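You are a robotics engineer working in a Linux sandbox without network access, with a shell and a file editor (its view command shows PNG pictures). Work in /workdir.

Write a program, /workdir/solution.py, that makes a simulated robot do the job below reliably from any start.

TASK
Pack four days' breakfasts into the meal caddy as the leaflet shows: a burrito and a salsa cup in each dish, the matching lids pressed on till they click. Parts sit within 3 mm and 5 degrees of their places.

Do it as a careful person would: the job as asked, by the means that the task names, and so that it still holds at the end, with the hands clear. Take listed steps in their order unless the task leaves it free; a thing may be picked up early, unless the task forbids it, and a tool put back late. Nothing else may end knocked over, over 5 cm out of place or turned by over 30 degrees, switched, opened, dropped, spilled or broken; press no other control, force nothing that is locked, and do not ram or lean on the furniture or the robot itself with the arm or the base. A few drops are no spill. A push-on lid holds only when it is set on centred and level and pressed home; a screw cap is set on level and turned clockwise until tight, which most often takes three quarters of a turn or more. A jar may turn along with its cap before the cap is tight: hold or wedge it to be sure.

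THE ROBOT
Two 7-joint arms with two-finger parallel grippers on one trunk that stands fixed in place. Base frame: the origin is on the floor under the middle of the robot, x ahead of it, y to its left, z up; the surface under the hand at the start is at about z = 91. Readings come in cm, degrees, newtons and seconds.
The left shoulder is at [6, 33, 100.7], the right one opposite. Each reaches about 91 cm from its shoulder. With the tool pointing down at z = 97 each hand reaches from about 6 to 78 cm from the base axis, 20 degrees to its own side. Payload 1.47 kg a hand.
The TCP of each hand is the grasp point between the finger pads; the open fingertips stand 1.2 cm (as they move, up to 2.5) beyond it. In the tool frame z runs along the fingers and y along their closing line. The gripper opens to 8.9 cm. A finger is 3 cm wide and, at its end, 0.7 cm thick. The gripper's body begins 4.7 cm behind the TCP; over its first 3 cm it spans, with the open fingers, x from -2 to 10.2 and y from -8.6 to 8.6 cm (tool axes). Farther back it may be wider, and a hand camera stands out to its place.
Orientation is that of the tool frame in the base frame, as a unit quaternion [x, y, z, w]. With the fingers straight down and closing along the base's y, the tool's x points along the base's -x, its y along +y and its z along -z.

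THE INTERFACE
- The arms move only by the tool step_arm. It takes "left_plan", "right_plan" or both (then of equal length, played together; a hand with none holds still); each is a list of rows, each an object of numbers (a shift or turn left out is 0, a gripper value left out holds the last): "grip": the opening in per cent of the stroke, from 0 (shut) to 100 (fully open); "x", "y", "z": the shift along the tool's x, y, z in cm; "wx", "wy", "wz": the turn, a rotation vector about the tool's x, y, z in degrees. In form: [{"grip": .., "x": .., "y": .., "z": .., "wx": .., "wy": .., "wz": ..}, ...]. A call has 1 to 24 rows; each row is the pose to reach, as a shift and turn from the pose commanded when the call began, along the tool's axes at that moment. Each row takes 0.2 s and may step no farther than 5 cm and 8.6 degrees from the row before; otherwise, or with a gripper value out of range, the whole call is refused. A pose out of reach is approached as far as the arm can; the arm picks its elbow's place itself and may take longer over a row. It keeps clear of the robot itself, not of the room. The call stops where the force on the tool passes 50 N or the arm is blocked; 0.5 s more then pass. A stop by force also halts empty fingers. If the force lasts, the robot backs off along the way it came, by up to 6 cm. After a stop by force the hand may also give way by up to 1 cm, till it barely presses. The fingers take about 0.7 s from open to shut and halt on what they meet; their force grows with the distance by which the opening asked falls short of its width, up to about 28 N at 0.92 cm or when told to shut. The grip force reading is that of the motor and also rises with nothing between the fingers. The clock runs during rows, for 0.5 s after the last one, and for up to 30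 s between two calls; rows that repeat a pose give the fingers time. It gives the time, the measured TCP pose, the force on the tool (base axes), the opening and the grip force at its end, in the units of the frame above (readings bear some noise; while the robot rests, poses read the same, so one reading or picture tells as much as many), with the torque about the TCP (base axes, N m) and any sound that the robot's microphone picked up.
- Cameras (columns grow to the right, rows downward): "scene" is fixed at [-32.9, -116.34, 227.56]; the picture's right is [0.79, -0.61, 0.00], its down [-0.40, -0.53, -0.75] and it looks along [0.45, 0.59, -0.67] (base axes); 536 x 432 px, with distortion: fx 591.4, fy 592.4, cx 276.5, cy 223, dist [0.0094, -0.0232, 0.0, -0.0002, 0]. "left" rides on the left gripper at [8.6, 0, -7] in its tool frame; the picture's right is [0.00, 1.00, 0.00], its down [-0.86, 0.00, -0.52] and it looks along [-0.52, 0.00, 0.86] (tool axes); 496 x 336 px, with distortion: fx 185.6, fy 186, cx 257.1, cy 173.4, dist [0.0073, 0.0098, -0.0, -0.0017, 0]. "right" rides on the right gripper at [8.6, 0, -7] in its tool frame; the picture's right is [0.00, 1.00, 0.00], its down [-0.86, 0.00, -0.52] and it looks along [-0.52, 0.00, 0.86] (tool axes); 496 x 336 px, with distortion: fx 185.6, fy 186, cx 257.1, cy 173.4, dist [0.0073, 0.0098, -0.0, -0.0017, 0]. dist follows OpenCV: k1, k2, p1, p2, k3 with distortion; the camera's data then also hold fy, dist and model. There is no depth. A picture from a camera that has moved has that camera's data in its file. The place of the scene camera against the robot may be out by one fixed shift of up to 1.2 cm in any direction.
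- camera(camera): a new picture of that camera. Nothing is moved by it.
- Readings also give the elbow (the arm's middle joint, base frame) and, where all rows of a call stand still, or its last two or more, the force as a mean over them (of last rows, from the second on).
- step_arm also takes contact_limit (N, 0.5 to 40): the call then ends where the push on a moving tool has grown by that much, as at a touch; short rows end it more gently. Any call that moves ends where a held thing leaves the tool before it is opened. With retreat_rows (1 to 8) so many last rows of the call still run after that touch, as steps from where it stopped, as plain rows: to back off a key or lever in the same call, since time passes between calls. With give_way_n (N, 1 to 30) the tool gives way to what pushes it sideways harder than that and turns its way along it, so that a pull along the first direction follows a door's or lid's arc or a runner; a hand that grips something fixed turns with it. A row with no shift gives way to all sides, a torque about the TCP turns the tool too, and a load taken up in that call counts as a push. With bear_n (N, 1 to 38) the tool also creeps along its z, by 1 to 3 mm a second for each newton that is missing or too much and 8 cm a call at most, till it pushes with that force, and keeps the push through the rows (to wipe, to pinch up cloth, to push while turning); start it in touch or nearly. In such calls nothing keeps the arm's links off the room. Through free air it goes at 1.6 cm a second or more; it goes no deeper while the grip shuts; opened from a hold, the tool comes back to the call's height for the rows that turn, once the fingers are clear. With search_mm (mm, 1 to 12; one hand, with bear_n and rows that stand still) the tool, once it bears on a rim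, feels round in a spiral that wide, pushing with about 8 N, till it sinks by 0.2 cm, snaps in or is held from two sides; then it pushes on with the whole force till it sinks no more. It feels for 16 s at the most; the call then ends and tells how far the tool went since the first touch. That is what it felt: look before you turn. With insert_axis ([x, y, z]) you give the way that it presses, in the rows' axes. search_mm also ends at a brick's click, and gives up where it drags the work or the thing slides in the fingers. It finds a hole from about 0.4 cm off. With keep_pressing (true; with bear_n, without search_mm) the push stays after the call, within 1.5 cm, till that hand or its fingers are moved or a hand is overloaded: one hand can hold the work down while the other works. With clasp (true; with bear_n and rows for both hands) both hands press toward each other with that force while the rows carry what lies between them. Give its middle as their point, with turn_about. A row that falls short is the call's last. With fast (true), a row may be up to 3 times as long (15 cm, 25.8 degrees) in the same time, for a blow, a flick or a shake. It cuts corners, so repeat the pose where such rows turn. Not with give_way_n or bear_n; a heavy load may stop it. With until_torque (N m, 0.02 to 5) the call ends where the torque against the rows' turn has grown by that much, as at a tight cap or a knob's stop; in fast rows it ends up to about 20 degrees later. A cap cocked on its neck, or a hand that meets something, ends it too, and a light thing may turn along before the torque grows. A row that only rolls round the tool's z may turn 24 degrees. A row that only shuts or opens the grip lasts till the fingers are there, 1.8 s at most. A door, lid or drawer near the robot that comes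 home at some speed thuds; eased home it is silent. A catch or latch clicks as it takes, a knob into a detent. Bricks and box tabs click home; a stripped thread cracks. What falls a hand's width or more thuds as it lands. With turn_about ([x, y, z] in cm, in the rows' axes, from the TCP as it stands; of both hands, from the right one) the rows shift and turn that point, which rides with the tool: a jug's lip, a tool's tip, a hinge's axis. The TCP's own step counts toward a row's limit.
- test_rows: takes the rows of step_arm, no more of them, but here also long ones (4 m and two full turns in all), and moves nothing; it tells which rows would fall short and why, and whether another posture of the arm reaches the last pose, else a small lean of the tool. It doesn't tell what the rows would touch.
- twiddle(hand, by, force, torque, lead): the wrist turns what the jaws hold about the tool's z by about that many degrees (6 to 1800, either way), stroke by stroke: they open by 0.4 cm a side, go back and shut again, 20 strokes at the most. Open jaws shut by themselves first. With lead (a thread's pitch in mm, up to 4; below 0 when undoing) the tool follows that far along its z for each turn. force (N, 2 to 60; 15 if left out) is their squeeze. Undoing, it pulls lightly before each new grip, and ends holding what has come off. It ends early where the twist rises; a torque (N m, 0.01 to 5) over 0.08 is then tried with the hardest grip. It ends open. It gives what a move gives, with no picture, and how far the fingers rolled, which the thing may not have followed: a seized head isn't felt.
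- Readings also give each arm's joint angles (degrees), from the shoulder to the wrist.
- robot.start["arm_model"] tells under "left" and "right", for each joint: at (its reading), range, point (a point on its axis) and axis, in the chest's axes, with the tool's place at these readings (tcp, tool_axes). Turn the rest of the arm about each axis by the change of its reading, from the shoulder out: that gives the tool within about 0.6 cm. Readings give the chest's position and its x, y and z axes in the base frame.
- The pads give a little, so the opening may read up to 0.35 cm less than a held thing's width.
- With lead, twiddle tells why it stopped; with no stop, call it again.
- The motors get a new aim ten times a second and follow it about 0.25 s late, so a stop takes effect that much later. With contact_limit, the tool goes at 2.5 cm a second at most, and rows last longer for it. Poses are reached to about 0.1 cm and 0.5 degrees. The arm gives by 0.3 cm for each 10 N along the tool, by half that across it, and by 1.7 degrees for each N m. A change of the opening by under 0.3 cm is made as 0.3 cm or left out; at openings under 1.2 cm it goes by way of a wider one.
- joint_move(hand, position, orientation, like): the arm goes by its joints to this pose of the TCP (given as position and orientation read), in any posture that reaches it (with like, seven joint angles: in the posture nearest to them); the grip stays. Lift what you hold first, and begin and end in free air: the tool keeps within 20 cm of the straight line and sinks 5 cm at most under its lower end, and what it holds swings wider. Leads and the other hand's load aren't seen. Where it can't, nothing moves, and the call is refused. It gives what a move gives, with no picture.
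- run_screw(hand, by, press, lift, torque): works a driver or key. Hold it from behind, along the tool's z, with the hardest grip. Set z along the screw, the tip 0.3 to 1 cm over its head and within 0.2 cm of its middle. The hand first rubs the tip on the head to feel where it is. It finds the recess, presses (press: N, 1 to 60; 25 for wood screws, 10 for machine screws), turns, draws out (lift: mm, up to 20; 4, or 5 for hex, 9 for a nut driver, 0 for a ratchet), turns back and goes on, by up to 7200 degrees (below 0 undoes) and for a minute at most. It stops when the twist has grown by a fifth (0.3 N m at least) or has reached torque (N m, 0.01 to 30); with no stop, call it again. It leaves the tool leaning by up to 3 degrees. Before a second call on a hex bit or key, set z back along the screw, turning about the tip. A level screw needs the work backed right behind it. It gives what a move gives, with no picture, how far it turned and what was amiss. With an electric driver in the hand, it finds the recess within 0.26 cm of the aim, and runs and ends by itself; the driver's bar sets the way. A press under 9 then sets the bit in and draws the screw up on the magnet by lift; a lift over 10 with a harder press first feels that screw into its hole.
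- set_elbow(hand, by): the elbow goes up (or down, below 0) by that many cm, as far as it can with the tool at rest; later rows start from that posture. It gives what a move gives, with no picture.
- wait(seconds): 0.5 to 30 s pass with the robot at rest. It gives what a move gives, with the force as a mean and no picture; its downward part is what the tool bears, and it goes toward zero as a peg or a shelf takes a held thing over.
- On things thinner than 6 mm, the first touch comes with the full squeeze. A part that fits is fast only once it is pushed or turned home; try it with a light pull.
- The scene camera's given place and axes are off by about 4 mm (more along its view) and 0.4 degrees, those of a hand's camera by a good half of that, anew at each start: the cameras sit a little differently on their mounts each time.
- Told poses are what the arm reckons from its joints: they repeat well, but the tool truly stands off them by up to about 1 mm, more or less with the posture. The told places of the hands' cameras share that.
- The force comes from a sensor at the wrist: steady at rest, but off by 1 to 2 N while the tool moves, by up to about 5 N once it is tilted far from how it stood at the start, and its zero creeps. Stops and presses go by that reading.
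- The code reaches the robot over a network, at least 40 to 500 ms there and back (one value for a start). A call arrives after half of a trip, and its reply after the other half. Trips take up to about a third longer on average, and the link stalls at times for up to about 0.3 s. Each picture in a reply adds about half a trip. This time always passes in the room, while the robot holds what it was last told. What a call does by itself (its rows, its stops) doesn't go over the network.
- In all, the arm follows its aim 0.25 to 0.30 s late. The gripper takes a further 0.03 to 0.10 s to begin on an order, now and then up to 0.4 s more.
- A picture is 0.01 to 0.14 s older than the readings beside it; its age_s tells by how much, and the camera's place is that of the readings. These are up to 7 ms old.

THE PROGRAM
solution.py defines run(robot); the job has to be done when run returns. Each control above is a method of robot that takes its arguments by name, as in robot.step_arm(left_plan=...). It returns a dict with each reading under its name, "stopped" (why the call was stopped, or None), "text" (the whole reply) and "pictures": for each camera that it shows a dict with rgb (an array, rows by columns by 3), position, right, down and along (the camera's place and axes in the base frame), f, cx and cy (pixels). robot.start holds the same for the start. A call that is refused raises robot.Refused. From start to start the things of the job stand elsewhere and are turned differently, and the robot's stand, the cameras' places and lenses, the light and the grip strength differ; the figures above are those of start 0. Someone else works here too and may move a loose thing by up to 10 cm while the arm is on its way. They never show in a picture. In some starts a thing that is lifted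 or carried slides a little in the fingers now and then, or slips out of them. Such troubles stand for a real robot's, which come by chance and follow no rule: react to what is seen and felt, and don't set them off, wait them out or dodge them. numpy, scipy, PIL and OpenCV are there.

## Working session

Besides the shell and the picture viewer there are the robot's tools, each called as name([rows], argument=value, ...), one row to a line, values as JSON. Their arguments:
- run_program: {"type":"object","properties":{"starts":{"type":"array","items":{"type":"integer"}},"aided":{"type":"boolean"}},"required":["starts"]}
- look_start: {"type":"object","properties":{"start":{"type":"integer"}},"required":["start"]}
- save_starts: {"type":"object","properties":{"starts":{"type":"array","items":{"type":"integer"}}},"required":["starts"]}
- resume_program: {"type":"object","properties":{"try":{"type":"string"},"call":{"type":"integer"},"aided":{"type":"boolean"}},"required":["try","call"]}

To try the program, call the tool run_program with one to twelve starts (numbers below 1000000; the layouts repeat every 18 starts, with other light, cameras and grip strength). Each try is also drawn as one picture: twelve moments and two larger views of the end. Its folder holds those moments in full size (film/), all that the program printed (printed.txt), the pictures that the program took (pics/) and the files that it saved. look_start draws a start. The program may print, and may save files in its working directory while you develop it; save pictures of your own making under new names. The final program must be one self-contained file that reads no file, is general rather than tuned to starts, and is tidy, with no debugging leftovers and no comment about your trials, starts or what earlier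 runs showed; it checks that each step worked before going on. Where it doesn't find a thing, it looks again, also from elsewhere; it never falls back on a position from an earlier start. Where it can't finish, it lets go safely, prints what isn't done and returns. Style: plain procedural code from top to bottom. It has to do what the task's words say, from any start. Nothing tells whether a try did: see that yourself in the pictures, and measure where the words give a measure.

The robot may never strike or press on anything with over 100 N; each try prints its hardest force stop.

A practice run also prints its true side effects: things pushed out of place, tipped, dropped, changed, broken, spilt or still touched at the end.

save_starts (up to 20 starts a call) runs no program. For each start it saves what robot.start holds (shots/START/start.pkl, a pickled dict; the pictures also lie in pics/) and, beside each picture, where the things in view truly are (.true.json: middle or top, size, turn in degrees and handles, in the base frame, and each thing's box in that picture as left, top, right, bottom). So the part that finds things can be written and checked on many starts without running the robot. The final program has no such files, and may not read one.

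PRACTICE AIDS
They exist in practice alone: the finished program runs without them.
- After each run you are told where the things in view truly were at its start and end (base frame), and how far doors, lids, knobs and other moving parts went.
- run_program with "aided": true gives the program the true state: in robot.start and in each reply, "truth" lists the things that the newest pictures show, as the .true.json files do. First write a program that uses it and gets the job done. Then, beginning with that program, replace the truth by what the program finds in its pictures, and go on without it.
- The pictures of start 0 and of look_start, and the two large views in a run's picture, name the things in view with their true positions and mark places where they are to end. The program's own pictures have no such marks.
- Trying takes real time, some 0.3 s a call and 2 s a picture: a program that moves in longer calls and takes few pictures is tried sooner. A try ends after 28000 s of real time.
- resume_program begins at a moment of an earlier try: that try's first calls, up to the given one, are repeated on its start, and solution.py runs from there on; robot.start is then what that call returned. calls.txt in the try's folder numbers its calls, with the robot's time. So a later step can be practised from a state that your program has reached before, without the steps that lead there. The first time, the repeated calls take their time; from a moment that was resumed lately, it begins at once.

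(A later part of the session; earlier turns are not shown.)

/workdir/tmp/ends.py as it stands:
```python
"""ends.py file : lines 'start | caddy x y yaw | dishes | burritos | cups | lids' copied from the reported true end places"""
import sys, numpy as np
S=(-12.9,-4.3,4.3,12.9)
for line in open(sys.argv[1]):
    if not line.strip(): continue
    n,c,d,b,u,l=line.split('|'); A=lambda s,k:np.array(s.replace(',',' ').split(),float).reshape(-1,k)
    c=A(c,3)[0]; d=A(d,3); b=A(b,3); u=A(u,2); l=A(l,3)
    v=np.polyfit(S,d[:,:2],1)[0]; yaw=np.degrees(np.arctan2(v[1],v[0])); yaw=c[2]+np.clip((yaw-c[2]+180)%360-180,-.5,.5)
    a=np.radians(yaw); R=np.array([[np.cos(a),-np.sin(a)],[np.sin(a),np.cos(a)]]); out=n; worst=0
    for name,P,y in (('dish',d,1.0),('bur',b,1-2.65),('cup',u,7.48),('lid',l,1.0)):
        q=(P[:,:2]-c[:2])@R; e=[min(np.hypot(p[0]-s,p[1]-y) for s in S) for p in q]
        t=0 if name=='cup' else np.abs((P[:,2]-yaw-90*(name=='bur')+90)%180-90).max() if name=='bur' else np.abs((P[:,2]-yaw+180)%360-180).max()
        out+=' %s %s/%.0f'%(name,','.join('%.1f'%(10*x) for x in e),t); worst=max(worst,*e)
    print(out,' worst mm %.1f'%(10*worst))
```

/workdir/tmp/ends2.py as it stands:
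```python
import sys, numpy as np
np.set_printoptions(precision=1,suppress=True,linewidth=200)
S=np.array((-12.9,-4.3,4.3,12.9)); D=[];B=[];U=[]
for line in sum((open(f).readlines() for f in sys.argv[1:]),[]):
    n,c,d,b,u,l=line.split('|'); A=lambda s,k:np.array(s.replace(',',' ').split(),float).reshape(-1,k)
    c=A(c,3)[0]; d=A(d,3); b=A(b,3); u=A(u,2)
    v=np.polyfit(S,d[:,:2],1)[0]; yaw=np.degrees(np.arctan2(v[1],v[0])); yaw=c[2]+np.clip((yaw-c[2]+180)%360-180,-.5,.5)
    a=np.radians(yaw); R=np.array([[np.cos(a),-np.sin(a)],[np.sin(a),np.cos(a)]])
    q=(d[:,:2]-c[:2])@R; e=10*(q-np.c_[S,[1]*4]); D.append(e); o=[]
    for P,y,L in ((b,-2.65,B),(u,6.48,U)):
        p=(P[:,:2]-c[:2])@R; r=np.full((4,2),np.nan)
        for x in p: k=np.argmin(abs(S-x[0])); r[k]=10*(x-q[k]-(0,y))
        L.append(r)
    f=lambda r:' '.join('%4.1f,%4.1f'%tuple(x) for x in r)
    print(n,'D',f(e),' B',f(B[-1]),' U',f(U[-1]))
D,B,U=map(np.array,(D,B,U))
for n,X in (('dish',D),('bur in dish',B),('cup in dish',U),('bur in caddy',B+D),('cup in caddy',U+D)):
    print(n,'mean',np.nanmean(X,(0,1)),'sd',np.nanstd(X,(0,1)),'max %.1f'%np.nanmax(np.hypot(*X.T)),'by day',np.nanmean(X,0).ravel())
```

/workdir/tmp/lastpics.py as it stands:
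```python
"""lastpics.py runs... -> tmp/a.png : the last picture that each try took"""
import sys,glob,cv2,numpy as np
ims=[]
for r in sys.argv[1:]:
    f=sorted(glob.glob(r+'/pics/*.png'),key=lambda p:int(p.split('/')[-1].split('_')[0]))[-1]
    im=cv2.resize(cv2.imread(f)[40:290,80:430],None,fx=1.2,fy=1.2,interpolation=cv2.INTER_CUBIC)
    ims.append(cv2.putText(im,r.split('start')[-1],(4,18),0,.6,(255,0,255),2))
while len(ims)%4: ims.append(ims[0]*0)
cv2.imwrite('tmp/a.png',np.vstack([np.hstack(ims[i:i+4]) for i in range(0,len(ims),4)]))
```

run_program(starts=[300,301,302,303,304,305,306,307,308,309,310,311])

```text
start 300: the program ran to its end; ended at 466 s after 317 calls; force stops 0; side effects: none; picture: runs/033_start300/film.png
truly, at the start (base frame, cm): meal caddy middle [51.1, 2.2, 93.2], turned -93.0 degrees; red burrito dish middle [65.0, 46.3, 92.1], turned -79.0 degrees; yellow burrito dish middle [63.0, 28.5, 92.1], turned -90.0 degrees; green burrito dish middle [63.6, 63.1, 92.1], turned 176.0 degrees; blue burrito dish middle [65.5, 36.1, 92.1], turned -87.0 degrees; chilled burrito middle [44.3, 55.9, 93.2], turned 3.0 degrees; chilled burrito middle [44.4, 48.6, 93.2], turned -1.0 degrees; chilled burrito middle [44.5, 41.3, 93.2], turned 2.0 degrees; chilled burrito middle [44.6, 34.0, 93.2], turned 0.0 degrees; red salsa cup middle [68.2, -0.8, 92.7], turned 107.0 degrees; green salsa cup middle [37.1, -31.4, 92.7], turned 124.0 degrees; red salsa cup middle [47.8, -31.9, 92.7], turned -116.0 degrees; green salsa cup middle [40.8, -53.6, 92.7], turned 15.0 degrees; red dome lid middle [62.6, -31.9, 92.7], turned -92.0 degrees; yellow dome lid middle [60.2, -52.2, 92.7], turned -96.0 degrees; green dome lid middle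 [61.2, -22.3, 92.7], turned -92.0 degrees
truly, at the end (base frame, cm): meal caddy middle [51.1, 2.2, 93.2], turned -93.0 degrees; red burrito dish middle [52.7, 15.1, 93.3], turned -93.0 degrees; yellow burrito dish middle [52.3, 6.4, 93.3], turned -93.0 degrees; green burrito dish middle [52.0, -2.2, 93.3], turned -93.0 degrees; blue burrito dish middle [51.6, -10.7, 93.3], turned -93.0 degrees; chilled burrito middle [49.2, -2.0, 94.4], turned -2.0 degrees; chilled burrito middle [49.7, 6.6, 94.4], turned -3.0 degrees; chilled burrito middle [50.1, 15.2, 94.4], turned -2.0 degrees; chilled burrito middle [48.9, -10.6, 94.4], turned -2.0 degrees; red salsa cup middle [59.1, 14.8, 94.3], turned 120.0 degrees; green salsa cup middle [58.0, -11.0, 94.3], turned 152.0 degrees; red salsa cup middle [58.5, -2.5, 94.3], turned -91.0 degrees; green salsa cup middle [58.8, 6.1, 94.3], turned 87.0 degrees; red dome lid middle [52.7, 15.1, 95.5], turned -93.0 degrees; yellow dome lid middle [52.3, 6.4, 95.5], turned -93.0 degrees; green dome lid middle [52.0, -2.2, 95.5], turned -93.0 degrees
All four breakfasts are packed and their lids clicked.

start 301: the program ran to its end; ended at 616 s after 343 calls; force stops 0; side effects: none; picture: runs/033_start301/film.png
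truly, at the start (base frame, cm): meal caddy middle [46.9, 6.5, 93.2], turned -88.0 degrees; red burrito dish middle [63.6, 51.8, 92.1], turned -90.0 degrees; yellow burrito dish middle [59.5, 33.9, 92.1], turned -89.0 degrees; green burrito dish middle [62.1, 65.3, 92.1], turned 52.0 degrees; blue burrito dish middle [60.8, 43.0, 92.1], turned -87.0 degrees; chilled burrito middle [39.7, 57.5, 93.2], turned -5.0 degrees; chilled burrito middle [38.8, 50.3, 93.2], turned -9.0 degrees; chilled burrito middle [37.9, 43.0, 93.2], turned -6.0 degrees; chilled burrito middle [37.0, 35.8, 93.2], turned -8.0 degrees; red salsa cup middle [34.2, -20.9, 92.7], turned -140.0 degrees; green salsa cup middle [38.5, -41.4, 92.7], turned -52.0 degrees; red salsa cup middle [30.6, 7.6, 92.7], turned -108.0 degrees; green salsa cup middle [40.6, -49.4, 92.7], turned -59.0 degrees; red dome lid middle [54.7, -27.4, 92.7], turned -86.0 degrees; yellow dome lid middle [58.0, -47.4, 92.7], turned -66.0 degrees; green dome lid middle [53.2, -18.3, 92.7], turned -91.0 degrees
truly, at the end (base frame, cm): meal caddy middle [46.9, 6.5, 93.2], turned -88.0 degrees; red burrito dish middle [47.6, 19.5, 93.3], turned -88.0 degrees; yellow burrito dish middle [47.8, 10.9, 93.3], turned -88.0 degrees; green burrito dish middle [48.1, 2.3, 93.3], turned -88.0 degrees; blue burrito dish middle [48.4, -6.3, 93.3], turned -88.0 degrees; chilled burrito middle [45.8, -6.4, 94.4], turned 2.0 degrees; chilled burrito middle [45.2, 10.9, 94.4], turned 1.0 degrees; chilled burrito middle [45.0, 19.3, 94.4], turned 2.0 degrees; chilled burrito middle [45.5, 2.5, 94.4], turned 2.0 degrees; red salsa cup middle [54.7, 2.6, 94.3], turned -107.0 degrees; red salsa cup middle [54.1, 19.6, 94.3], turned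 -77.0 degrees; green salsa cup middle [54.9, -6.1, 94.3], turned 3.0 degrees; red dome lid middle [47.6, 19.5, 95.5], turned -88.0 degrees; yellow dome lid middle [47.8, 10.9, 95.5], turned -88.0 degrees; green dome lid middle [48.1, 2.3, 95.5], turned -88.0 degrees; blue dome lid middle [48.4, -6.3, 95.5], turned -88.0 degrees
All four breakfasts are packed and their lids clicked.

start 302: the program ran to its end; ended at 563 s after 374 calls; force stops 0; side effects: none; picture: runs/033_start302/film.png
truly, at the start (base frame, cm): meal caddy middle [57.6, 2.9, 93.2], turned -95.0 degrees; red burrito dish middle [69.7, 45.4, 92.1], turned -85.0 degrees; yellow burrito dish middle [61.6, 27.4, 92.1], turned -92.0 degrees; green burrito dish middle [66.4, 61.9, 92.1], turned 174.0 degrees; blue burrito dish middle [68.4, 36.3, 92.1], turned -88.0 degrees; chilled burrito middle [43.0, 55.6, 93.2], turned -1.0 degrees; chilled burrito middle [42.6, 48.4, 93.2], turned -5.0 degrees; chilled burrito middle [42.2, 41.1, 93.2], turned -2.0 degrees; chilled burrito middle [41.8, 33.8, 93.2], turned -4.0 degrees; red salsa cup middle [48.8, -33.8, 92.7], turned -10.0 degrees; green salsa cup middle [47.5, -51.0, 92.7], turned 100.0 degrees; red salsa cup middle [38.7, -11.8, 92.7], turned -14.0 degrees; green salsa cup middle [39.0, -51.3, 92.7], turned 133.0 degrees; red dome lid middle [65.1, -32.9, 92.7], turned -90.0 degrees; yellow dome lid middle [73.5, -51.2, 92.7], turned 80.0 degrees; green dome lid middle [60.7, -23.6, 92.7], turned -85.0 degrees
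truly, at the end (base frame, cm): meal caddy middle [57.6, 2.9, 93.2], turned -95.0 degrees; red burrito dish middle [59.8, 15.7, 93.3], turned -95.0 degrees; yellow burrito dish middle [58.9, 7.0, 93.3], turned -95.0 degrees; green burrito dish middle [58.3, -1.5, 93.3], turned -95.0 degrees; blue burrito dish middle [57.5, -10.0, 93.3], turned -95.0 degrees; chilled burrito middle [56.2, 7.2, 94.4], turned -5.0 degrees; chilled burrito middle [54.8, -9.7, 94.4], turned -5.0 degrees; chilled burrito middle [57.2, 16.0, 94.4], turned -5.0 degrees; chilled burrito middle [55.6, -1.3, 94.4], turned -5.0 degrees; red salsa cup middle [64.7, -2.1, 94.3], turned 16.0 degrees; green salsa cup middle [65.3, 6.4, 94.3], turned 171.0 degrees; red salsa cup middle [66.3, 15.1, 94.3], turned 26.0 degrees; green salsa cup middle [64.0, -10.5, 94.3], turned -172.0 degrees; red dome lid middle [59.8, 15.7, 95.5], turned -95.0 degrees; yellow dome lid middle [58.9, 7.0, 95.5], turned -95.0 degrees; green dome lid middle [58.3, -1.5, 95.5], turned -95.0 degrees
MON dish: the fingers met something on the way down
All four breakfasts are packed and their lids clicked.

start 303: the program ran to its end; ended at 648 s after 326 calls; force stops 0; side effects: none; picture: runs/033_start303/film.png
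truly, at the start (base frame, cm): meal caddy middle [53.7, -6.7, 93.2], turned -95.0 degrees; red burrito dish middle [64.3, 35.2, 92.1], turned -95.0 degrees; yellow burrito dish middle [56.4, 18.3, 92.1], turned -90.0 degrees; green burrito dish middle [63.0, 45.9, 92.1], turned 69.0 degrees; blue burrito dish middle [58.0, 27.2, 92.1], turned -90.0 degrees; chilled burrito middle [36.9, 46.0, 93.2], turned 1.0 degrees; chilled burrito middle [36.8, 38.7, 93.2], turned -3.0 degrees; chilled burrito middle [37.8, 31.7, 93.2], turned -1.0 degrees; chilled burrito middle [36.6, 24.1, 93.2], turned -2.0 degrees; red salsa cup middle [33.2, -7.0, 92.7], turned -154.0 degrees; green salsa cup middle [34.6, -40.5, 92.7], turned -48.0 degrees; red salsa cup middle [37.9, -67.1, 92.7], turned -44.0 degrees; green salsa cup middle [43.3, -56.8, 92.7], turned -173.0 degrees; red dome lid middle [55.2, -41.8, 92.7], turned -94.0 degrees; yellow dome lid middle [60.8, -62.3, 92.7], turned 64.0 degrees; green dome lid middle [56.2, -32.3, 92.7], turned -89.0 degrees
truly, at the end (base frame, cm): meal caddy middle [53.7, -6.7, 93.2], turned -95.0 degrees; red burrito dish middle [55.8, 6.0, 93.3], turned -95.0 degrees; yellow burrito dish middle [55.0, -2.5, 93.3], turned -94.0 degrees; green burrito dish middle [54.4, -11.0, 93.3], turned -95.0 degrees; blue burrito dish middle [53.7, -19.6, 93.3], turned -95.0 degrees; chilled burrito middle [51.8, -10.9, 94.4], turned -4.0 degrees; chilled burrito middle [53.2, 6.3, 94.4], turned -3.0 degrees; chilled burrito middle [52.4, -2.4, 94.4], turned -4.0 degrees; chilled burrito middle [51.1, -19.4, 94.4], turned -5.0 degrees; red salsa cup middle [62.3, 5.5, 94.3], turned -113.0 degrees; green salsa cup middle [61.4, -3.0, 94.3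], turned -8.0 degrees; red salsa cup middle [60.9, -11.6, 94.3], turned 28.0 degrees; green salsa cup middle [60.3, -20.2, 94.3], turned -132.0 degrees; red dome lid middle [55.8, 6.0, 95.5], turned -95.0 degrees; yellow dome lid middle [55.0, -2.5, 95.5], turned -94.0 degrees; green dome lid middle [54.4, -11.0, 95.5], turned -95.0 degrees
All four breakfasts are packed and their lids clicked.

start 304: the program ran to its end; ended at 504 s after 319 calls; force stops 0; side effects: none; picture: runs/033_start304/film.png
truly, at the start (base frame, cm): meal caddy middle [54.1, -2.5, 93.2], turned -93.0 degrees; red burrito dish middle [66.1, 43.4, 92.1], turned -109.0 degrees; yellow burrito dish middle [66.4, 24.3, 92.1], turned 95.0 degrees; green burrito dish middle [60.8, 32.8, 92.1], turned -90.0 degrees; blue burrito dish middle [72.7, 58.2, 92.1], turned -60.0 degrees; chilled burrito middle [41.1, 49.5, 93.2], turned 5.0 degrees; chilled burrito middle [41.5, 42.2, 93.2], turned 1.0 degrees; chilled burrito middle [41.9, 34.9, 93.2], turned 4.0 degrees; chilled burrito middle [42.3, 27.6, 93.2], turned 2.0 degrees; red salsa cup middle [37.9, 0.5, 92.7], turned -90.0 degrees; green salsa cup middle [43.6, -50.8, 92.7], turned -156.0 degrees; red salsa cup middle [48.8, -36.5, 92.7], turned 87.0 degrees; green salsa cup middle [39.9, -58.4, 92.7], turned -129.0 degrees; red dome lid middle [64.4, -36.7, 92.7], turned -95.0 degrees; yellow dome lid middle [64.1, -57.4, 92.7], turned -68.0 degrees; green dome lid middle [62.5, -27.5, 92.7], turned -90.0 degrees
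truly, at the end (base frame, cm): meal caddy middle [54.1, -2.5, 93.2], turned -93.0 degrees; red burrito dish middle [55.9, 10.3, 93.3], turned -93.0 degrees; yellow burrito dish middle [55.4, 1.8, 93.3], turned -93.0 degrees; green burrito dish middle [54.8, -6.9, 93.3], turned -93.0 degrees; blue burrito dish middle [54.5, -15.5, 93.3], turned -93.0 degrees; chilled burrito middle [51.7, -15.3, 94.4], turned -3.0 degrees; chilled burrito middle [53.2, 10.5, 94.4], turned -3.0 degrees; chilled burrito middle [52.8, 2.0, 94.4], turned -2.0 degrees; chilled burrito middle [52.2, -6.7, 94.4], turned -2.0 degrees; red salsa cup middle [61.3, -7.3, 94.3], turned -108.0 degrees; green salsa cup middle [61.0, -15.8, 94.3], turned -114.0 degrees; red salsa cup middle [62.3, 10.1, 94.3], turned 116.0 degrees; green salsa cup middle [61.8, 1.4, 94.3], turned -69.0 degrees; red dome lid middle [55.9, 10.3, 95.5], turned -93.0 degrees; yellow dome lid middle [55.4, 1.8, 95.5], turned -93.0 degrees; green dome lid middle [54.8, -6.9, 95.5], turned -93.0 degrees
All four breakfasts are packed and their lids clicked.

start 305: the program ran to its end; ended at 501 s after 323 calls; force stops 0; side effects: none; picture: runs/033_start305/film.png
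truly, at the start (base frame, cm): meal caddy middle [50.1, -2.4, 93.2], turned -89.0 degrees; red burrito dish middle [72.6, 44.4, 92.1], turned -80.0 degrees; yellow burrito dish middle [64.5, 24.6, 92.1], turned -89.0 degrees; green burrito dish middle [71.8, 56.2, 92.1], turned -109.0 degrees; blue burrito dish middle [67.7, 32.7, 92.1], turned -93.0 degrees; chilled burrito middle [42.8, 46.5, 93.2], turned 6.0 degrees; chilled burrito middle [43.3, 39.2, 93.2], turned 2.0 degrees; chilled burrito middle [43.8, 31.9, 93.2], turned 5.0 degrees; chilled burrito middle [44.3, 24.6, 93.2], turned 3.0 degrees; red salsa cup middle [46.0, -29.6, 92.7], turned -103.0 degrees; green salsa cup middle [45.3, -38.3, 92.7], turned 46.0 degrees; red salsa cup middle [46.0, -50.1, 92.7], turned -147.0 degrees; green salsa cup middle [40.1, -58.7, 92.7], turned -17.0 degrees; red dome lid middle [70.5, -37.2, 92.7], turned -83.0 degrees; yellow dome lid middle [54.4, -59.0, 92.7], turned -95.0 degrees; green dome lid middle [59.9, -26.6, 92.7], turned -91.0 degrees
truly, at the end (base frame, cm): meal caddy middle [50.1, -2.4, 93.2], turned -89.0 degrees; red burrito dish middle [51.0, 10.5, 93.3], turned -89.0 degrees; yellow burrito dish middle [51.1, 2.0, 93.3], turned -89.0 degrees; green burrito dish middle [51.3, -6.7, 93.3], turned -89.0 degrees; blue burrito dish middle [51.4, -15.3, 93.3], turned -89.0 degrees; chilled burrito middle [48.7, -15.4, 94.4], turned 1.0 degrees; chilled burrito middle [48.3, 10.4, 94.4], turned 3.0 degrees; chilled burrito middle [48.5, 2.0, 94.4], turned 1.0 degrees; chilled burrito middle [48.6, -6.8, 94.4], turned 0.0 degrees; red salsa cup middle [57.7, -6.6, 94.3], turned -72.0 degrees; green salsa cup middle [57.9, -15.2, 94.3], turned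 77.0 degrees; red salsa cup middle [57.5, 10.6, 94.3], turned -86.0 degrees; green salsa cup middle [57.6, 2.0, 94.3], turned 44.0 degrees; red dome lid middle [51.0, 10.5, 95.6], turned -89.0 degrees; yellow dome lid middle [51.1, 2.0, 95.5], turned -89.0 degrees; green dome lid middle [51.3, -6.7, 95.5], turned -89.0 degrees
All four breakfasts are packed and their lids clicked.

start 306: the program ran to its end; ended at 487 s after 323 calls; force stops 0; side effects: none; picture: runs/033_start306/film.png
truly, at the start (base frame, cm): meal caddy middle [43.2, 4.0, 93.2], turned -88.0 degrees; red burrito dish middle [58.7, 44.3, 92.1], turned -89.0 degrees; yellow burrito dish middle [57.8, 29.1, 92.1], turned -95.0 degrees; green burrito dish middle [66.4, 56.6, 92.1], turned 90.0 degrees; blue burrito dish middle [58.0, 37.2, 92.1], turned -90.0 degrees; chilled burrito middle [37.3, 56.6, 93.2], turned 6.0 degrees; chilled burrito middle [37.7, 49.3, 93.2], turned 2.0 degrees; chilled burrito middle [38.2, 42.0, 93.2], turned 5.0 degrees; chilled burrito middle [38.7, 34.7, 93.2], turned 3.0 degrees; red salsa cup middle [33.3, -28.4, 92.7], turned -171.0 degrees; green salsa cup middle [32.9, -36.9, 92.7], turned -164.0 degrees; red salsa cup middle [37.9, -52.3, 92.7], turned 163.0 degrees; green salsa cup middle [39.9, -20.0, 92.7], turned 151.0 degrees; red dome lid middle [49.9, -31.9, 92.7], turned -84.0 degrees; yellow dome lid middle [59.1, -51.2, 92.7], turned -89.0 degrees; green dome lid middle [62.3, -22.9, 92.7], turned -91.0 degrees
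truly, at the end (base frame, cm): meal caddy middle [43.2, 4.0, 93.2], turned -88.0 degrees; red burrito dish middle [43.9, 17.0, 93.3], turned -88.0 degrees; yellow burrito dish middle [44.2, 8.4, 93.3], turned -88.0 degrees; green burrito dish middle [44.4, -0.2, 93.3], turned -88.0 degrees; blue burrito dish middle [44.7, -8.8, 93.3], turned -88.0 degrees; chilled burrito middle [42.1, -8.8, 94.4], turned 2.0 degrees; chilled burrito middle [41.5, 8.4, 94.4], turned 1.0 degrees; chilled burrito middle [41.1, 16.9, 94.4], turned 2.0 degrees; chilled burrito middle [41.7, -0.3, 94.4], turned 3.0 degrees; green salsa cup middle [51.2, -8.6, 94.3], turned -116.0 degrees; green salsa cup middle [50.6, 8.6, 94.3], turned -177.0 degrees; green dome lid middle [44.4, -0.2, 95.5], turned -88.0 degrees; blue dome lid middle [44.7, -8.8, 95.5], turned -88.0 degrees; red serving tray middle [38.0, 45.6, 91.6], turned -86.0 degrees; far cabinet left drawer middle [46.2, 34.1, 75.1], slid to 0.0 (shut 0.0, open 36.0)
truly, parts that move: far cabinet left drawer slides from 0 (shut) to 360 (open) mm: 0 at the start, 0 to 0 on the way, 0 at the end
All four breakfasts are packed and their lids clicked.

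start 307: the program ran to its end; ended at 646 s after 337 calls; force stops 0; side effects: none; picture: runs/033_start307/film.png
truly, at the start (base frame, cm): meal caddy middle [61.5, -2.3, 93.2], turned -92.0 degrees; red burrito dish middle [71.0, 42.5, 92.1], turned -100.0 degrees; yellow burrito dish middle [71.0, 24.6, 92.1], turned -94.0 degrees; green burrito dish middle [68.1, 55.4, 92.1], turned 121.0 degrees; blue burrito dish middle [67.9, 32.7, 92.1], turned -88.0 degrees; chilled burrito middle [46.2, 51.9, 93.2], turned 9.0 degrees; chilled burrito middle [47.1, 44.6, 93.2], turned 5.0 degrees; chilled burrito middle [48.0, 37.4, 93.2], turned 8.0 degrees; chilled burrito middle [48.9, 30.1, 93.2], turned 6.0 degrees; red salsa cup middle [39.1, -25.5, 92.7], turned 173.0 degrees; green salsa cup middle [43.0, -43.0, 92.7], turned 135.0 degrees; red salsa cup middle [46.8, -32.2, 92.7], turned -32.0 degrees; green salsa cup middle [52.8, -55.8, 92.7], turned -132.0 degrees; red dome lid middle [64.4, -37.0, 92.7], turned -91.0 degrees; yellow dome lid middle [69.8, -54.5, 92.7], turned -85.0 degrees; green dome lid middle [63.3, -26.8, 92.7], turned -87.0 degrees
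truly, at the end (base frame, cm): meal caddy middle [61.5, -2.3, 93.2], turned -92.0 degrees; red burrito dish middle [62.9, 10.6, 93.3], turned -92.0 degrees; yellow burrito dish middle [62.7, 2.0, 93.3], turned -92.0 degrees; green burrito dish middle [62.4, -6.5, 93.3], turned -91.0 degrees; blue burrito dish middle [62.2, -15.2, 93.3], turned -92.0 degrees; chilled burrito middle [59.9, -6.6, 94.4], turned -3.0 degrees; chilled burrito middle [59.6, -15.1, 94.4], turned -2.0 degrees; chilled burrito middle [60.4, 10.6, 94.4], turned -2.0 degrees; chilled burrito middle [60.1, 2.1, 94.4], turned -1.0 degrees; red salsa cup middle [68.9, -6.7, 94.3], turned -172.0 degrees; green salsa cup middle [68.7, -15.4, 94.3], turned 164.0 degrees; red salsa cup middle [69.4, 10.5, 94.3], turned -2.0 degrees; green salsa cup middle [69.1, 1.8, 94.3], turned -74.0 degrees; red dome lid middle [62.9, 10.6, 95.5], turned -92.0 degrees; yellow dome lid middle [62.7, 2.0, 95.5], turned -92.0 degrees; green dome lid middle [62.4, -6.5, 95.5], turned -91.0 degrees
All four breakfasts are packed and their lids clicked.

start 308: the program ran to its end; ended at 651 s after 358 calls; force stops 0; side effects: none; picture: runs/033_start308/film.png
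truly, at the start (base frame, cm): meal caddy middle [61.2, -7.2, 93.2], turned -80.0 degrees; red burrito dish middle [70.8, 51.7, 92.1], turned -99.0 degrees; yellow burrito dish middle [66.1, 20.3, 92.1], turned -90.0 degrees; green burrito dish middle [76.4, 39.5, 92.1], turned 77.0 degrees; blue burrito dish middle [70.8, 29.3, 92.1], turned -96.0 degrees; chilled burrito middle [45.7, 46.0, 93.2], turned 2.0 degrees; chilled burrito middle [45.8, 38.7, 93.2], turned -2.0 degrees; chilled burrito middle [45.8, 31.4, 93.2], turned 1.0 degrees; chilled burrito middle [45.8, 24.1, 93.2], turned -1.0 degrees; red salsa cup middle [52.6, -34.4, 92.7], turned 23.0 degrees; green salsa cup middle [42.6, -36.2, 92.7], turned -57.0 degrees; red salsa cup middle [51.5, -44.1, 92.7], turned -177.0 degrees; green salsa cup middle [40.3, -55.1, 92.7], turned -32.0 degrees; red dome lid middle [67.2, -41.5, 92.7], turned -93.0 degrees; yellow dome lid middle [57.1, -63.2, 92.7], turned -97.0 degrees; green dome lid middle [68.3, -33.3, 92.7], turned -89.0 degrees
truly, at the end (base frame, cm): meal caddy middle [61.2, -7.2, 93.2], turned -80.0 degrees; red burrito dish middle [59.9, 5.7, 93.3], turned -80.0 degrees; yellow burrito dish middle [61.5, -2.9, 93.3], turned -80.0 degrees; green burrito dish middle [63.0, -11.2, 93.3], turned -80.0 degrees; blue burrito dish middle [64.5, -19.7, 93.3], turned -80.0 degrees; chilled burrito middle [58.8, -3.3, 94.4], turned 10.0 degrees; chilled burrito middle [57.3, 5.2, 94.4], turned 11.0 degrees; chilled burrito middle [60.5, -11.8, 94.4], turned 11.0 degrees; chilled burrito middle [61.9, -20.3, 94.4], turned 10.0 degrees; red salsa cup middle [66.3, 6.9, 94.3], turned 66.0 degrees; green salsa cup middle [71.0, -18.4, 94.3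], turned -46.0 degrees; red salsa cup middle [69.5, -10.1, 94.3], turned -136.0 degrees; green salsa cup middle [67.8, -1.6, 94.3], turned 23.0 degrees; red dome lid middle [59.9, 5.7, 95.5], turned -79.0 degrees; yellow dome lid middle [61.5, -2.9, 95.5], turned -80.0 degrees; green dome lid middle [63.0, -11.2, 95.5], turned -80.0 degrees
All four breakfasts are packed and their lids clicked.

start 309: the program ran to its end; ended at 536 s after 344 calls; force stops 0; side effects: none; picture: runs/033_start309/film.png
truly, at the start (base frame, cm): meal caddy middle [47.4, -7.4, 93.2], turned -84.0 degrees; red burrito dish middle [66.2, 38.6, 92.1], turned 86.0 degrees; yellow burrito dish middle [62.1, 19.3, 92.1], turned -94.0 degrees; green burrito dish middle [57.1, 50.1, 92.1], turned 78.0 degrees; blue burrito dish middle [56.1, 29.1, 92.1], turned -86.0 degrees; chilled burrito middle [37.6, 42.1, 93.2], turned 0.0 degrees; chilled burrito middle [37.3, 34.8, 93.2], turned -4.0 degrees; chilled burrito middle [37.0, 27.5, 93.2], turned -1.0 degrees; chilled burrito middle [36.7, 20.2, 93.2], turned -3.0 degrees; red salsa cup middle [38.0, -32.8, 92.7], turned -43.0 degrees; green salsa cup middle [36.9, -47.5, 92.7], turned -94.0 degrees; red salsa cup middle [29.2, -8.8, 92.7], turned 97.0 degrees; green salsa cup middle [37.4, -55.5, 92.7], turned -35.0 degrees; red dome lid middle [56.3, -41.2, 92.7], turned -87.0 degrees; yellow dome lid middle [57.3, -63.5, 92.7], turned 96.0 degrees; green dome lid middle [57.5, -32.5, 92.7], turned -90.0 degrees
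truly, at the end (base frame, cm): meal caddy middle [47.4, -7.4, 93.2], turned -84.0 degrees; red burrito dish middle [47.0, 5.6, 93.3], turned -84.0 degrees; yellow burrito dish middle [48.0, -3.1, 93.3], turned -84.0 degrees; green burrito dish middle [48.9, -11.6, 93.3], turned -84.0 degrees; blue burrito dish middle [49.8, -20.2, 93.3], turned -84.0 degrees; chilled burrito middle [47.1, -20.5, 94.4], turned 8.0 degrees; chilled burrito middle [45.3, -3.3, 94.4], turned 6.0 degrees; chilled burrito middle [44.4, 5.3, 94.4], turned 7.0 degrees; chilled burrito middle [46.2, -11.9, 94.4], turned 7.0 degrees; red salsa cup middle [55.4, -11.0, 94.3], turned -22.0 degrees; green salsa cup middle [54.5, -2.5, 94.3], turned -28.0 degrees; red salsa cup middle [53.5, 6.2, 94.3], turned 135.0 degrees; green salsa cup middle [56.2, -19.6, 94.3], turned 16.0 degrees; red dome lid middle [47.0, 5.6, 95.5], turned -84.0 degrees; yellow dome lid middle [48.0, -3.1, 95.5], turned -84.0 degrees; green dome lid middle [48.9, -11.6, 95.5], turned -84.0 degrees
THU lid: it slipped out of the fingers
All four breakfasts are packed and their lids clicked.

start 310: the program ran to its end; ended at 532 s after 345 calls; force stops 0; side effects: none; picture: runs/033_start310/film.png
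truly, at the start (base frame, cm): meal caddy middle [54.5, 9.7, 93.2], turned -175.0 degrees; red burrito dish middle [67.2, 50.3, 92.1], turned -88.0 degrees; yellow burrito dish middle [65.3, 29.6, 92.1], turned -98.0 degrees; green burrito dish middle [66.1, 64.0, 92.1], turned 60.0 degrees; blue burrito dish middle [67.7, 40.9, 92.1], turned -94.0 degrees; chilled burrito middle [46.8, 54.8, 93.2], turned 0.0 degrees; chilled burrito middle [46.6, 47.5, 93.2], turned -4.0 degrees; chilled burrito middle [46.4, 40.2, 93.2], turned -1.0 degrees; chilled burrito middle [46.2, 32.9, 93.2], turned -3.0 degrees; red salsa cup middle [49.7, -22.1, 92.7], turned 177.0 degrees; green salsa cup middle [45.6, -29.0, 92.7], turned -56.0 degrees; red salsa cup middle [45.9, -51.2, 92.7], turned -104.0 degrees; green salsa cup middle [53.5, -31.0, 92.7], turned -80.0 degrees; red dome lid middle [73.4, -26.3, 92.7], turned -95.0 degrees; yellow dome lid middle [61.5, -45.5, 92.7], turned -103.0 degrees; green dome lid middle [64.5, -15.7, 92.7], turned -88.0 degrees
truly, at the end (base frame, cm): meal caddy middle [54.5, 9.7, 93.2], turned -175.0 degrees; red burrito dish middle [67.4, 9.9, 93.3], turned -175.0 degrees; yellow burrito dish middle [58.9, 9.0, 93.3], turned -175.0 degrees; green burrito dish middle [50.4, 8.4, 93.3], turned -175.0 degrees; blue burrito dish middle [41.7, 7.5, 93.3], turned -175.0 degrees; chilled burrito middle [50.1, 11.0, 94.4], turned -85.0 degrees; chilled burrito middle [58.7, 11.8, 94.4], turned -85.0 degrees; chilled burrito middle [41.4, 10.1, 94.4], turned -84.0 degrees; chilled burrito middle [67.1, 12.5, 94.4], turned -84.0 degrees; red salsa cup middle [51.0, 2.0, 94.3], turned -130.0 degrees; green salsa cup middle [42.3, 1.0,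 94.3], turned 10.0 degrees; red salsa cup middle [68.0, 3.5, 94.3], turned -41.0 degrees; green salsa cup middle [59.6, 2.7, 94.3], turned -28.0 degrees; red dome lid middle [67.4, 9.9, 95.5], turned -175.0 degrees; yellow dome lid middle [58.9, 9.0, 95.5], turned -175.0 degrees; green dome lid middle [50.4, 8.4, 95.5], turned -175.0 degrees
All four breakfasts are packed and their lids clicked.

start 311: the program ran to its end; ended at 792 s after 430 calls; force stops 0; side effects: none; picture: runs/033_start311/film.png
truly, at the start (base frame, cm): meal caddy middle [60.8, -7.8, 93.2], turned -87.0 degrees; red burrito dish middle [69.7, 37.6, 92.1], turned -88.0 degrees; yellow burrito dish middle [68.0, 18.5, 92.1], turned -90.0 degrees; green burrito dish middle [73.1, 52.2, 92.1], turned 43.0 degrees; blue burrito dish middle [70.9, 26.3, 92.1], turned -92.0 degrees; chilled burrito middle [49.1, 43.0, 93.2], turned -1.0 degrees; chilled burrito middle [48.7, 35.7, 93.2], turned -5.0 degrees; chilled burrito middle [48.3, 28.4, 93.2], turned -2.0 degrees; chilled burrito middle [47.9, 21.2, 93.2], turned -4.0 degrees; red salsa cup middle [48.1, -32.8, 92.7], turned -72.0 degrees; green salsa cup middle [48.2, -41.2, 92.7], turned -145.0 degrees; red salsa cup middle [49.5, -59.9, 92.7], turned -158.0 degrees; green salsa cup middle [41.6, -59.1, 92.7], turned -3.0 degrees; red dome lid middle [77.3, -42.1, 92.7], turned -96.0 degrees; yellow dome lid middle [73.2, -59.6, 92.7], turned -92.0 degrees; green dome lid middle [70.8, -32.9, 92.7], turned -90.0 degrees
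truly, at the end (base frame, cm): meal caddy middle [60.8, -7.8, 93.2], turned -87.0 degrees; red burrito dish middle [61.1, 5.2, 93.3], turned -87.0 degrees; yellow burrito dish middle [61.6, -3.5, 93.3], turned -87.0 degrees; green burrito dish middle [62.1, -11.9, 93.3], turned -87.0 degrees; blue burrito dish middle [62.5, -20.6, 93.3], turned -86.0 degrees; chilled burrito middle [58.3, 5.1, 94.4], turned 3.0 degrees; chilled burrito middle [59.9, -20.9, 94.4], turned 4.0 degrees; chilled burrito middle [59.4, -12.2, 94.4], turned 2.0 degrees; chilled burrito middle [59.0, -3.7, 94.4], turned 3.0 degrees; red salsa cup middle [68.5, -11.6, 94.3], turned -52.0 degrees; green salsa cup middle [68.1, -3.2, 94.3], turned -96.0 degrees; red salsa cup middle [67.6, 5.6, 94.3], turned -91.0 degrees; green salsa cup middle [69.0, -20.2, 94.3], turned 49.0 degrees; red dome lid middle [61.1, 5.2, 95.5], turned -87.0 degrees; yellow dome lid middle [61.6, -3.5, 95.5], turned -87.0 degrees; green dome lid middle [62.1, -11.9, 95.5], turned -87.0 degrees
WED burrito: it slipped out of the fingers
WED burrito: it slipped out of the fingers
All four breakfasts are packed and their lids clicked.
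```

```bash
cd /workdir; cat > tmp/e033.txt <<'E'
300|51.1 2.2 -93|52.7 15.1 -93,52.3 6.4 -93,52.0 -2.2 -93,51.6 -10.7 -93|49.2 -2.0 -2,49.7 6.6 -3,50.1 15.2 -2,48.9 -10.6 -2|59.1 14.8,58.0 -11.0,58.5 -2.5,58.8 6.1|52.7 15.1 -93,52.3 6.4 -93,52.0 -2.2 -93
301|46.9 6.5 -88|47.6 19.5 -88,47.8 10.9 -88,48.1 2.3 -88,48.4 -6.3 -88|45.8 -6.4 2,45.2 10.9 1,45.0 19.3 2,45.5 2.5 2|54.7 2.6,54.1 19.6,54.9 -6.1|47.6 19.5 -88,47.8 10.9 -88,48.1 2.3 -88,48.4 -6.3 -88
302|57.6 2.9 -95|59.8 15.7 -95,58.9 7.0 -95,58.3 -1.5 -95,57.5 -10.0 -95|56.2 7.2 -5,54.8 -9.7 -5,57.2 16.0 -5,55.6 -1.3 -5|64.7 -2.1,65.3 6.4,66.3 15.1,64.0 -10.5|59.8 15.7 -95,58.9 7.0 -95,58.3 -1.5 -95
303|53.7 -6.7 -95|55.8 6.0 -95,55.0 -2.5 -94,54.4 -11.0 -95,53.7 -19.6 -95|51.8 -10.9 -4,53.2 6.3 -3,52.4 -2.4 -4,51.1 -19.4 -5|62.3 5.5,61.4 -3.0,60.9 -11.6,60.3 -20.2|55.8 6.0 -95,55.0 -2.5 -94,54.4 -11.0 -95
304|54.1 -2.5 -93|55.9 10.3 -93,55.4 1.8 -93,54.8 -6.9 -93,54.5 -15.5 -93|51.7 -15.3 -3,53.2 10.5 -3,52.8 2.0 -2,52.2 -6.7 -2|61.3 -7.3,61.0 -15.8,62.3 10.1,61.8 1.4|55.9 10.3 -93,55.4 1.8 -93,54.8 -6.9 -93
305|50.1 -2.4 -89|51.0 10.5 -89,51.1 2.0 -89,51.3 -6.7 -89,51.4 -15.3 -89|48.7 -15.4 1,48.3 10.4 3,48.5 2.0 1,48.6 -6.8 0|57.7 -6.6,57.9 -15.2,57.5 10.6,57.6 2.0|51.0 10.5 -89,51.1 2.0 -89,51.3 -6.7 -89
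306|43.2 4.0 -88|43.9 17.0 -88,44.2 8.4 -88,44.4 -0.2 -88,44.7 -8.8 -88|42.1 -8.8 2,41.5 8.4 1,41.1 16.9 2,41.7 -0.3 3|51.2 -8.6,50.6 8.6|44.4 -0.2 -88,44.7 -8.8 -88
307|61.5 -2.3 -92|62.9 10.6 -92,62.7 2.0 -92,62.4 -6.5 -91,62.2 -15.2 -92|59.9 -6.6 -3,59.6 -15.1 -2,60.4 10.6 -2,60.1 2.1 -1|68.9 -6.7,68.7 -15.4,69.4 10.5,69.1 1.8|62.9 10.6 -92,62.7 2.0 -92,62.4 -6.5 -91
308|61.2 -7.2 -80|59.9 5.7 -80,61.5 -2.9 -80,63.0 -11.2 -80,64.5 -19.7 -80|58.8 -3.3 10,57.3 5.2 11,60.5 -11.8 11,61.9 -20.3 10|66.3 6.9,71.0 -18.4,69.5 -10.1,67.8 -1.6|59.9 5.7 -79,61.5 -2.9 -80,63.0 -11.2 -80
309|47.4 -7.4 -84|47.0 5.6 -84,48.0 -3.1 -84,48.9 -11.6 -84,49.8 -20.2 -84|47.1 -20.5 8,45.3 -3.3 6,44.4 5.3 7,46.2 -11.9 7|55.4 -11.0,54.5 -2.5,53.5 6.2,56.2 -19.6|47.0 5.6 -84,48.0 -3.1 -84,48.9 -11.6 -84
310|54.5 9.7 -175|67.4 9.9 -175,58.9 9.0 -175,50.4 8.4 -175,41.7 7.5 -175|50.1 11.0 -85,58.7 11.8 -85,41.4 10.1 -84,67.1 12.5 -84|51.0 2.0,42.3 1.0,68.0 3.5,59.6 2.7|67.4 9.9 -175,58.9 9.0 -175,50.4 8.4 -175
311|60.8 -7.8 -87|61.1 5.2 -87,61.6 -3.5 -87,62.1 -11.9 -87,62.5 -20.6 -86|58.3 5.1 3,59.9 -20.9 4,59.4 -12.2 2,59.0 -3.7 3|68.5 -11.6,68.1 -3.2,67.6 5.6,69.0 -20.2|61.1 5.2 -87,61.6 -3.5 -87,62.1 -11.9 -87
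E
python tmp/ends.py tmp/e033.txt; python tmp/ends2.py tmp/e033.txt; python tmp/lastpics.py runs/033*
```

```text
300 dish 0.7,0.5,1.1,0.7/0 bur 0.7,0.7,0.9,0.2/0 cup 0.5,0.2,1.4,0.8/0 lid 0.7,0.5,1.1/0  worst mm 1.4
301 dish 1.3,0.8,0.9,1.1/0 bur 1.5,1.8,1.6,3.7/1 cup 2.5,1.3,1.3/0 lid 1.3,0.8,0.9,1.1/0  worst mm 3.7
302 dish 0.9,1.2,0.8,0.5/0 bur 1.8,1.1,1.6,0.6/0 cup 0.7,1.8,1.2,1.3/0 lid 0.9,1.2,0.8/0  worst mm 1.8
303 dish 1.0,0.4,0.8,0.6/1 bur 1.0,1.0,1.2,0.9/2 cup 1.2,1.0,0.9,1.9/0 lid 1.0,0.4,0.8/1  worst mm 1.9
304 dish 0.9,0.9,0.8,1.4/0 bur 0.4,0.4,1.6,0.1/1 cup 0.9,1.5,1.4,0.2/0 lid 0.9,0.9,0.8/0  worst mm 1.6
305 dish 1.1,1.1,1.3,0.9/0 bur 0.8,0.9,1.7,1.1/2 cup 0.6,1.1,1.3,0.9/0 lid 1.1,1.1,1.3/0  worst mm 1.7
306 dish 1.2,1.5,1.0,1.3/0 bur 2.1,1.7,0.8,0.5/1 cup 1.5,0.9/0 lid 1.0,1.3/0  worst mm 2.1
307 dish 0.5,0.9,1.3,0.6/1 bur 1.8,1.2,1.9,1.4/1 cup 1.2,0.8,1.3,0.1/0 lid 0.5,0.9,1.3/1  worst mm 1.9
308 dish 0.3,1.4,0.7,0.2/0 bur 0.4,0.2,1.7,1.2/1 cup 0.8,2.1,1.7,0.4/0 lid 0.3,1.4,0.7/1  worst mm 2.1
309 dish 0.7,1.1,0.5,0.8/0 bur 1.1,0.0,0.6,0.5/2 cup 1.6,2.2,0.6,1.8/0 lid 0.7,1.1,0.5/0  worst mm 2.2
310 dish 0.5,1.0,1.3,0.6/0 bur 0.6,0.9,1.3,1.0/1 cup 1.7,0.9,0.8,1.5/0 lid 0.5,1.0,1.3/0  worst mm 1.7
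311 dish 0.7,0.6,1.5,0.3/1 bur 1.8,1.4,0.2,1.3/1 cup 0.8,1.2,1.2,0.8/0 lid 0.7,0.6,1.5/0  worst mm 1.8
300 D -0.6, 0.4  0.5, 0.2  0.6, 0.9 -0.3, 0.6  B  0.1, 0.5 -0.9, 0.4 -0.8,-1.6  0.2,-0.5  U  0.2,-0.7  0.2, 0.3  0.2, 0.3  0.2,-0.7
301 D -0.7, 1.1 -0.7, 0.4 -0.6, 0.7 -0.6, 1.0  B  1.2, 0.5 -0.8, 0.5 -2.8, 0.6  0.2, 0.5  U  1.0, 0.2  nan, nan -0.9, 1.3  0.0, 0.2
302 D -0.4, 0.7  1.0,-0.6  0.2, 0.8 -0.4, 0.3  B -0.7, 0.3  0.4,-0.6  0.4,-0.6 -0.6,-0.7  U  0.3, 0.5  0.4,-0.5  0.4,-0.5 -0.7, 0.4
303 D  0.7, 0.7  0.1,-0.4 -0.7, 0.4 -0.4, 0.4  B -0.9, 0.3  1.1, 0.5  1.1, 0.5  0.1, 0.4  U -0.3, 0.4 -0.2,-0.6  0.7, 0.5  0.7, 1.5
304 D  0.2, 0.8 -0.7, 0.6  0.5,-0.6  0.6, 1.2  B -0.5,-0.6 -0.5, 0.4 -0.5, 0.4 -0.4,-1.6  U -1.6,-0.8  0.4,-0.7  0.4, 0.3 -0.6, 0.3
305 D  0.2, 1.1 -0.8, 0.7  0.2, 1.3  0.2, 0.9  B  0.6,-0.5 -0.4, 0.5  0.6,-0.5  0.6,-0.5  U  0.1, 0.2  1.1, 0.2  0.0,-0.8  0.1, 0.2
306 D -0.7, 0.9 -0.7, 1.3 -0.7, 0.7 -0.6, 1.1  B  0.2,-1.5 -0.8,-0.5  0.2,-0.5 -0.8, 0.5  U  nan, nan -0.1,-0.8  nan, nan -0.0, 0.2
307 D -0.3, 0.4 -0.3, 0.8 -1.3, 0.2 -0.2, 0.6  B  0.7, 1.5 -0.3, 0.5  1.7, 1.5 -0.3, 0.5  U -0.8, 0.2  0.2,-0.8  0.2, 0.2  0.2, 0.2
308 D -0.3, 0.2  1.2, 0.6 -0.4, 0.6 -0.1, 0.2  B  0.3, 0.0 -0.9,-0.8  1.4, 0.8  1.3,-0.2  U -0.4, 0.3 -1.6,-0.5  0.8, 1.1 -1.2, 1.5
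309 D -0.7, 0.0  0.9, 0.6  0.4, 0.4  0.8, 0.1  B  0.2, 0.3 -0.9,-0.6  0.1,-0.7  0.1,-0.7  U  1.0, 0.5  1.0, 0.5  1.0, 0.5  0.9,-0.5
310 D  0.4,-0.3 -0.2, 1.0 -1.0,-0.8  0.5, 0.3  B  0.6, 0.3 -0.5,-1.6  0.6, 0.3  0.6, 0.3  U -0.2,-0.5 -1.3,-1.4 -0.2,-0.5 -0.1, 0.5
311 D -0.6, 0.1  0.5, 0.3 -1.4, 0.7 -0.3,-0.0  B -0.5,-1.5  0.6, 0.4  1.5,-0.6  1.6, 0.4  U -0.4, 0.3  0.6, 0.3  0.5,-0.7 -0.4, 0.3
dish mean [-0.1  0.5] sd [0.6 0.5] max 1.5 by day [-0.2  0.5  0.1  0.5 -0.3  0.5 -0.1  0.6]
bur in dish mean [ 0.1 -0.1] sd [0.9 0.7] max 2.9 by day [ 0.1 -0.  -0.3 -0.1  0.3 -0.   0.2 -0.1]
cup in dish mean [0. 0.] sd [0.7 0.6] max 1.9 by day [-0.1  0.   0.1 -0.4  0.3  0.1 -0.1  0.3]
bur in caddy mean [-0.1  0.4] sd [0.9 0.8] max 3.7 by day [-0.1  0.5 -0.3  0.4 -0.1  0.4  0.1  0.4]
cup in caddy mean [-0.1  0.5] sd [0.9 0.8] max 2.5 by day [-0.3  0.5  0.2  0.1 -0.   0.6 -0.2  0.9]
```

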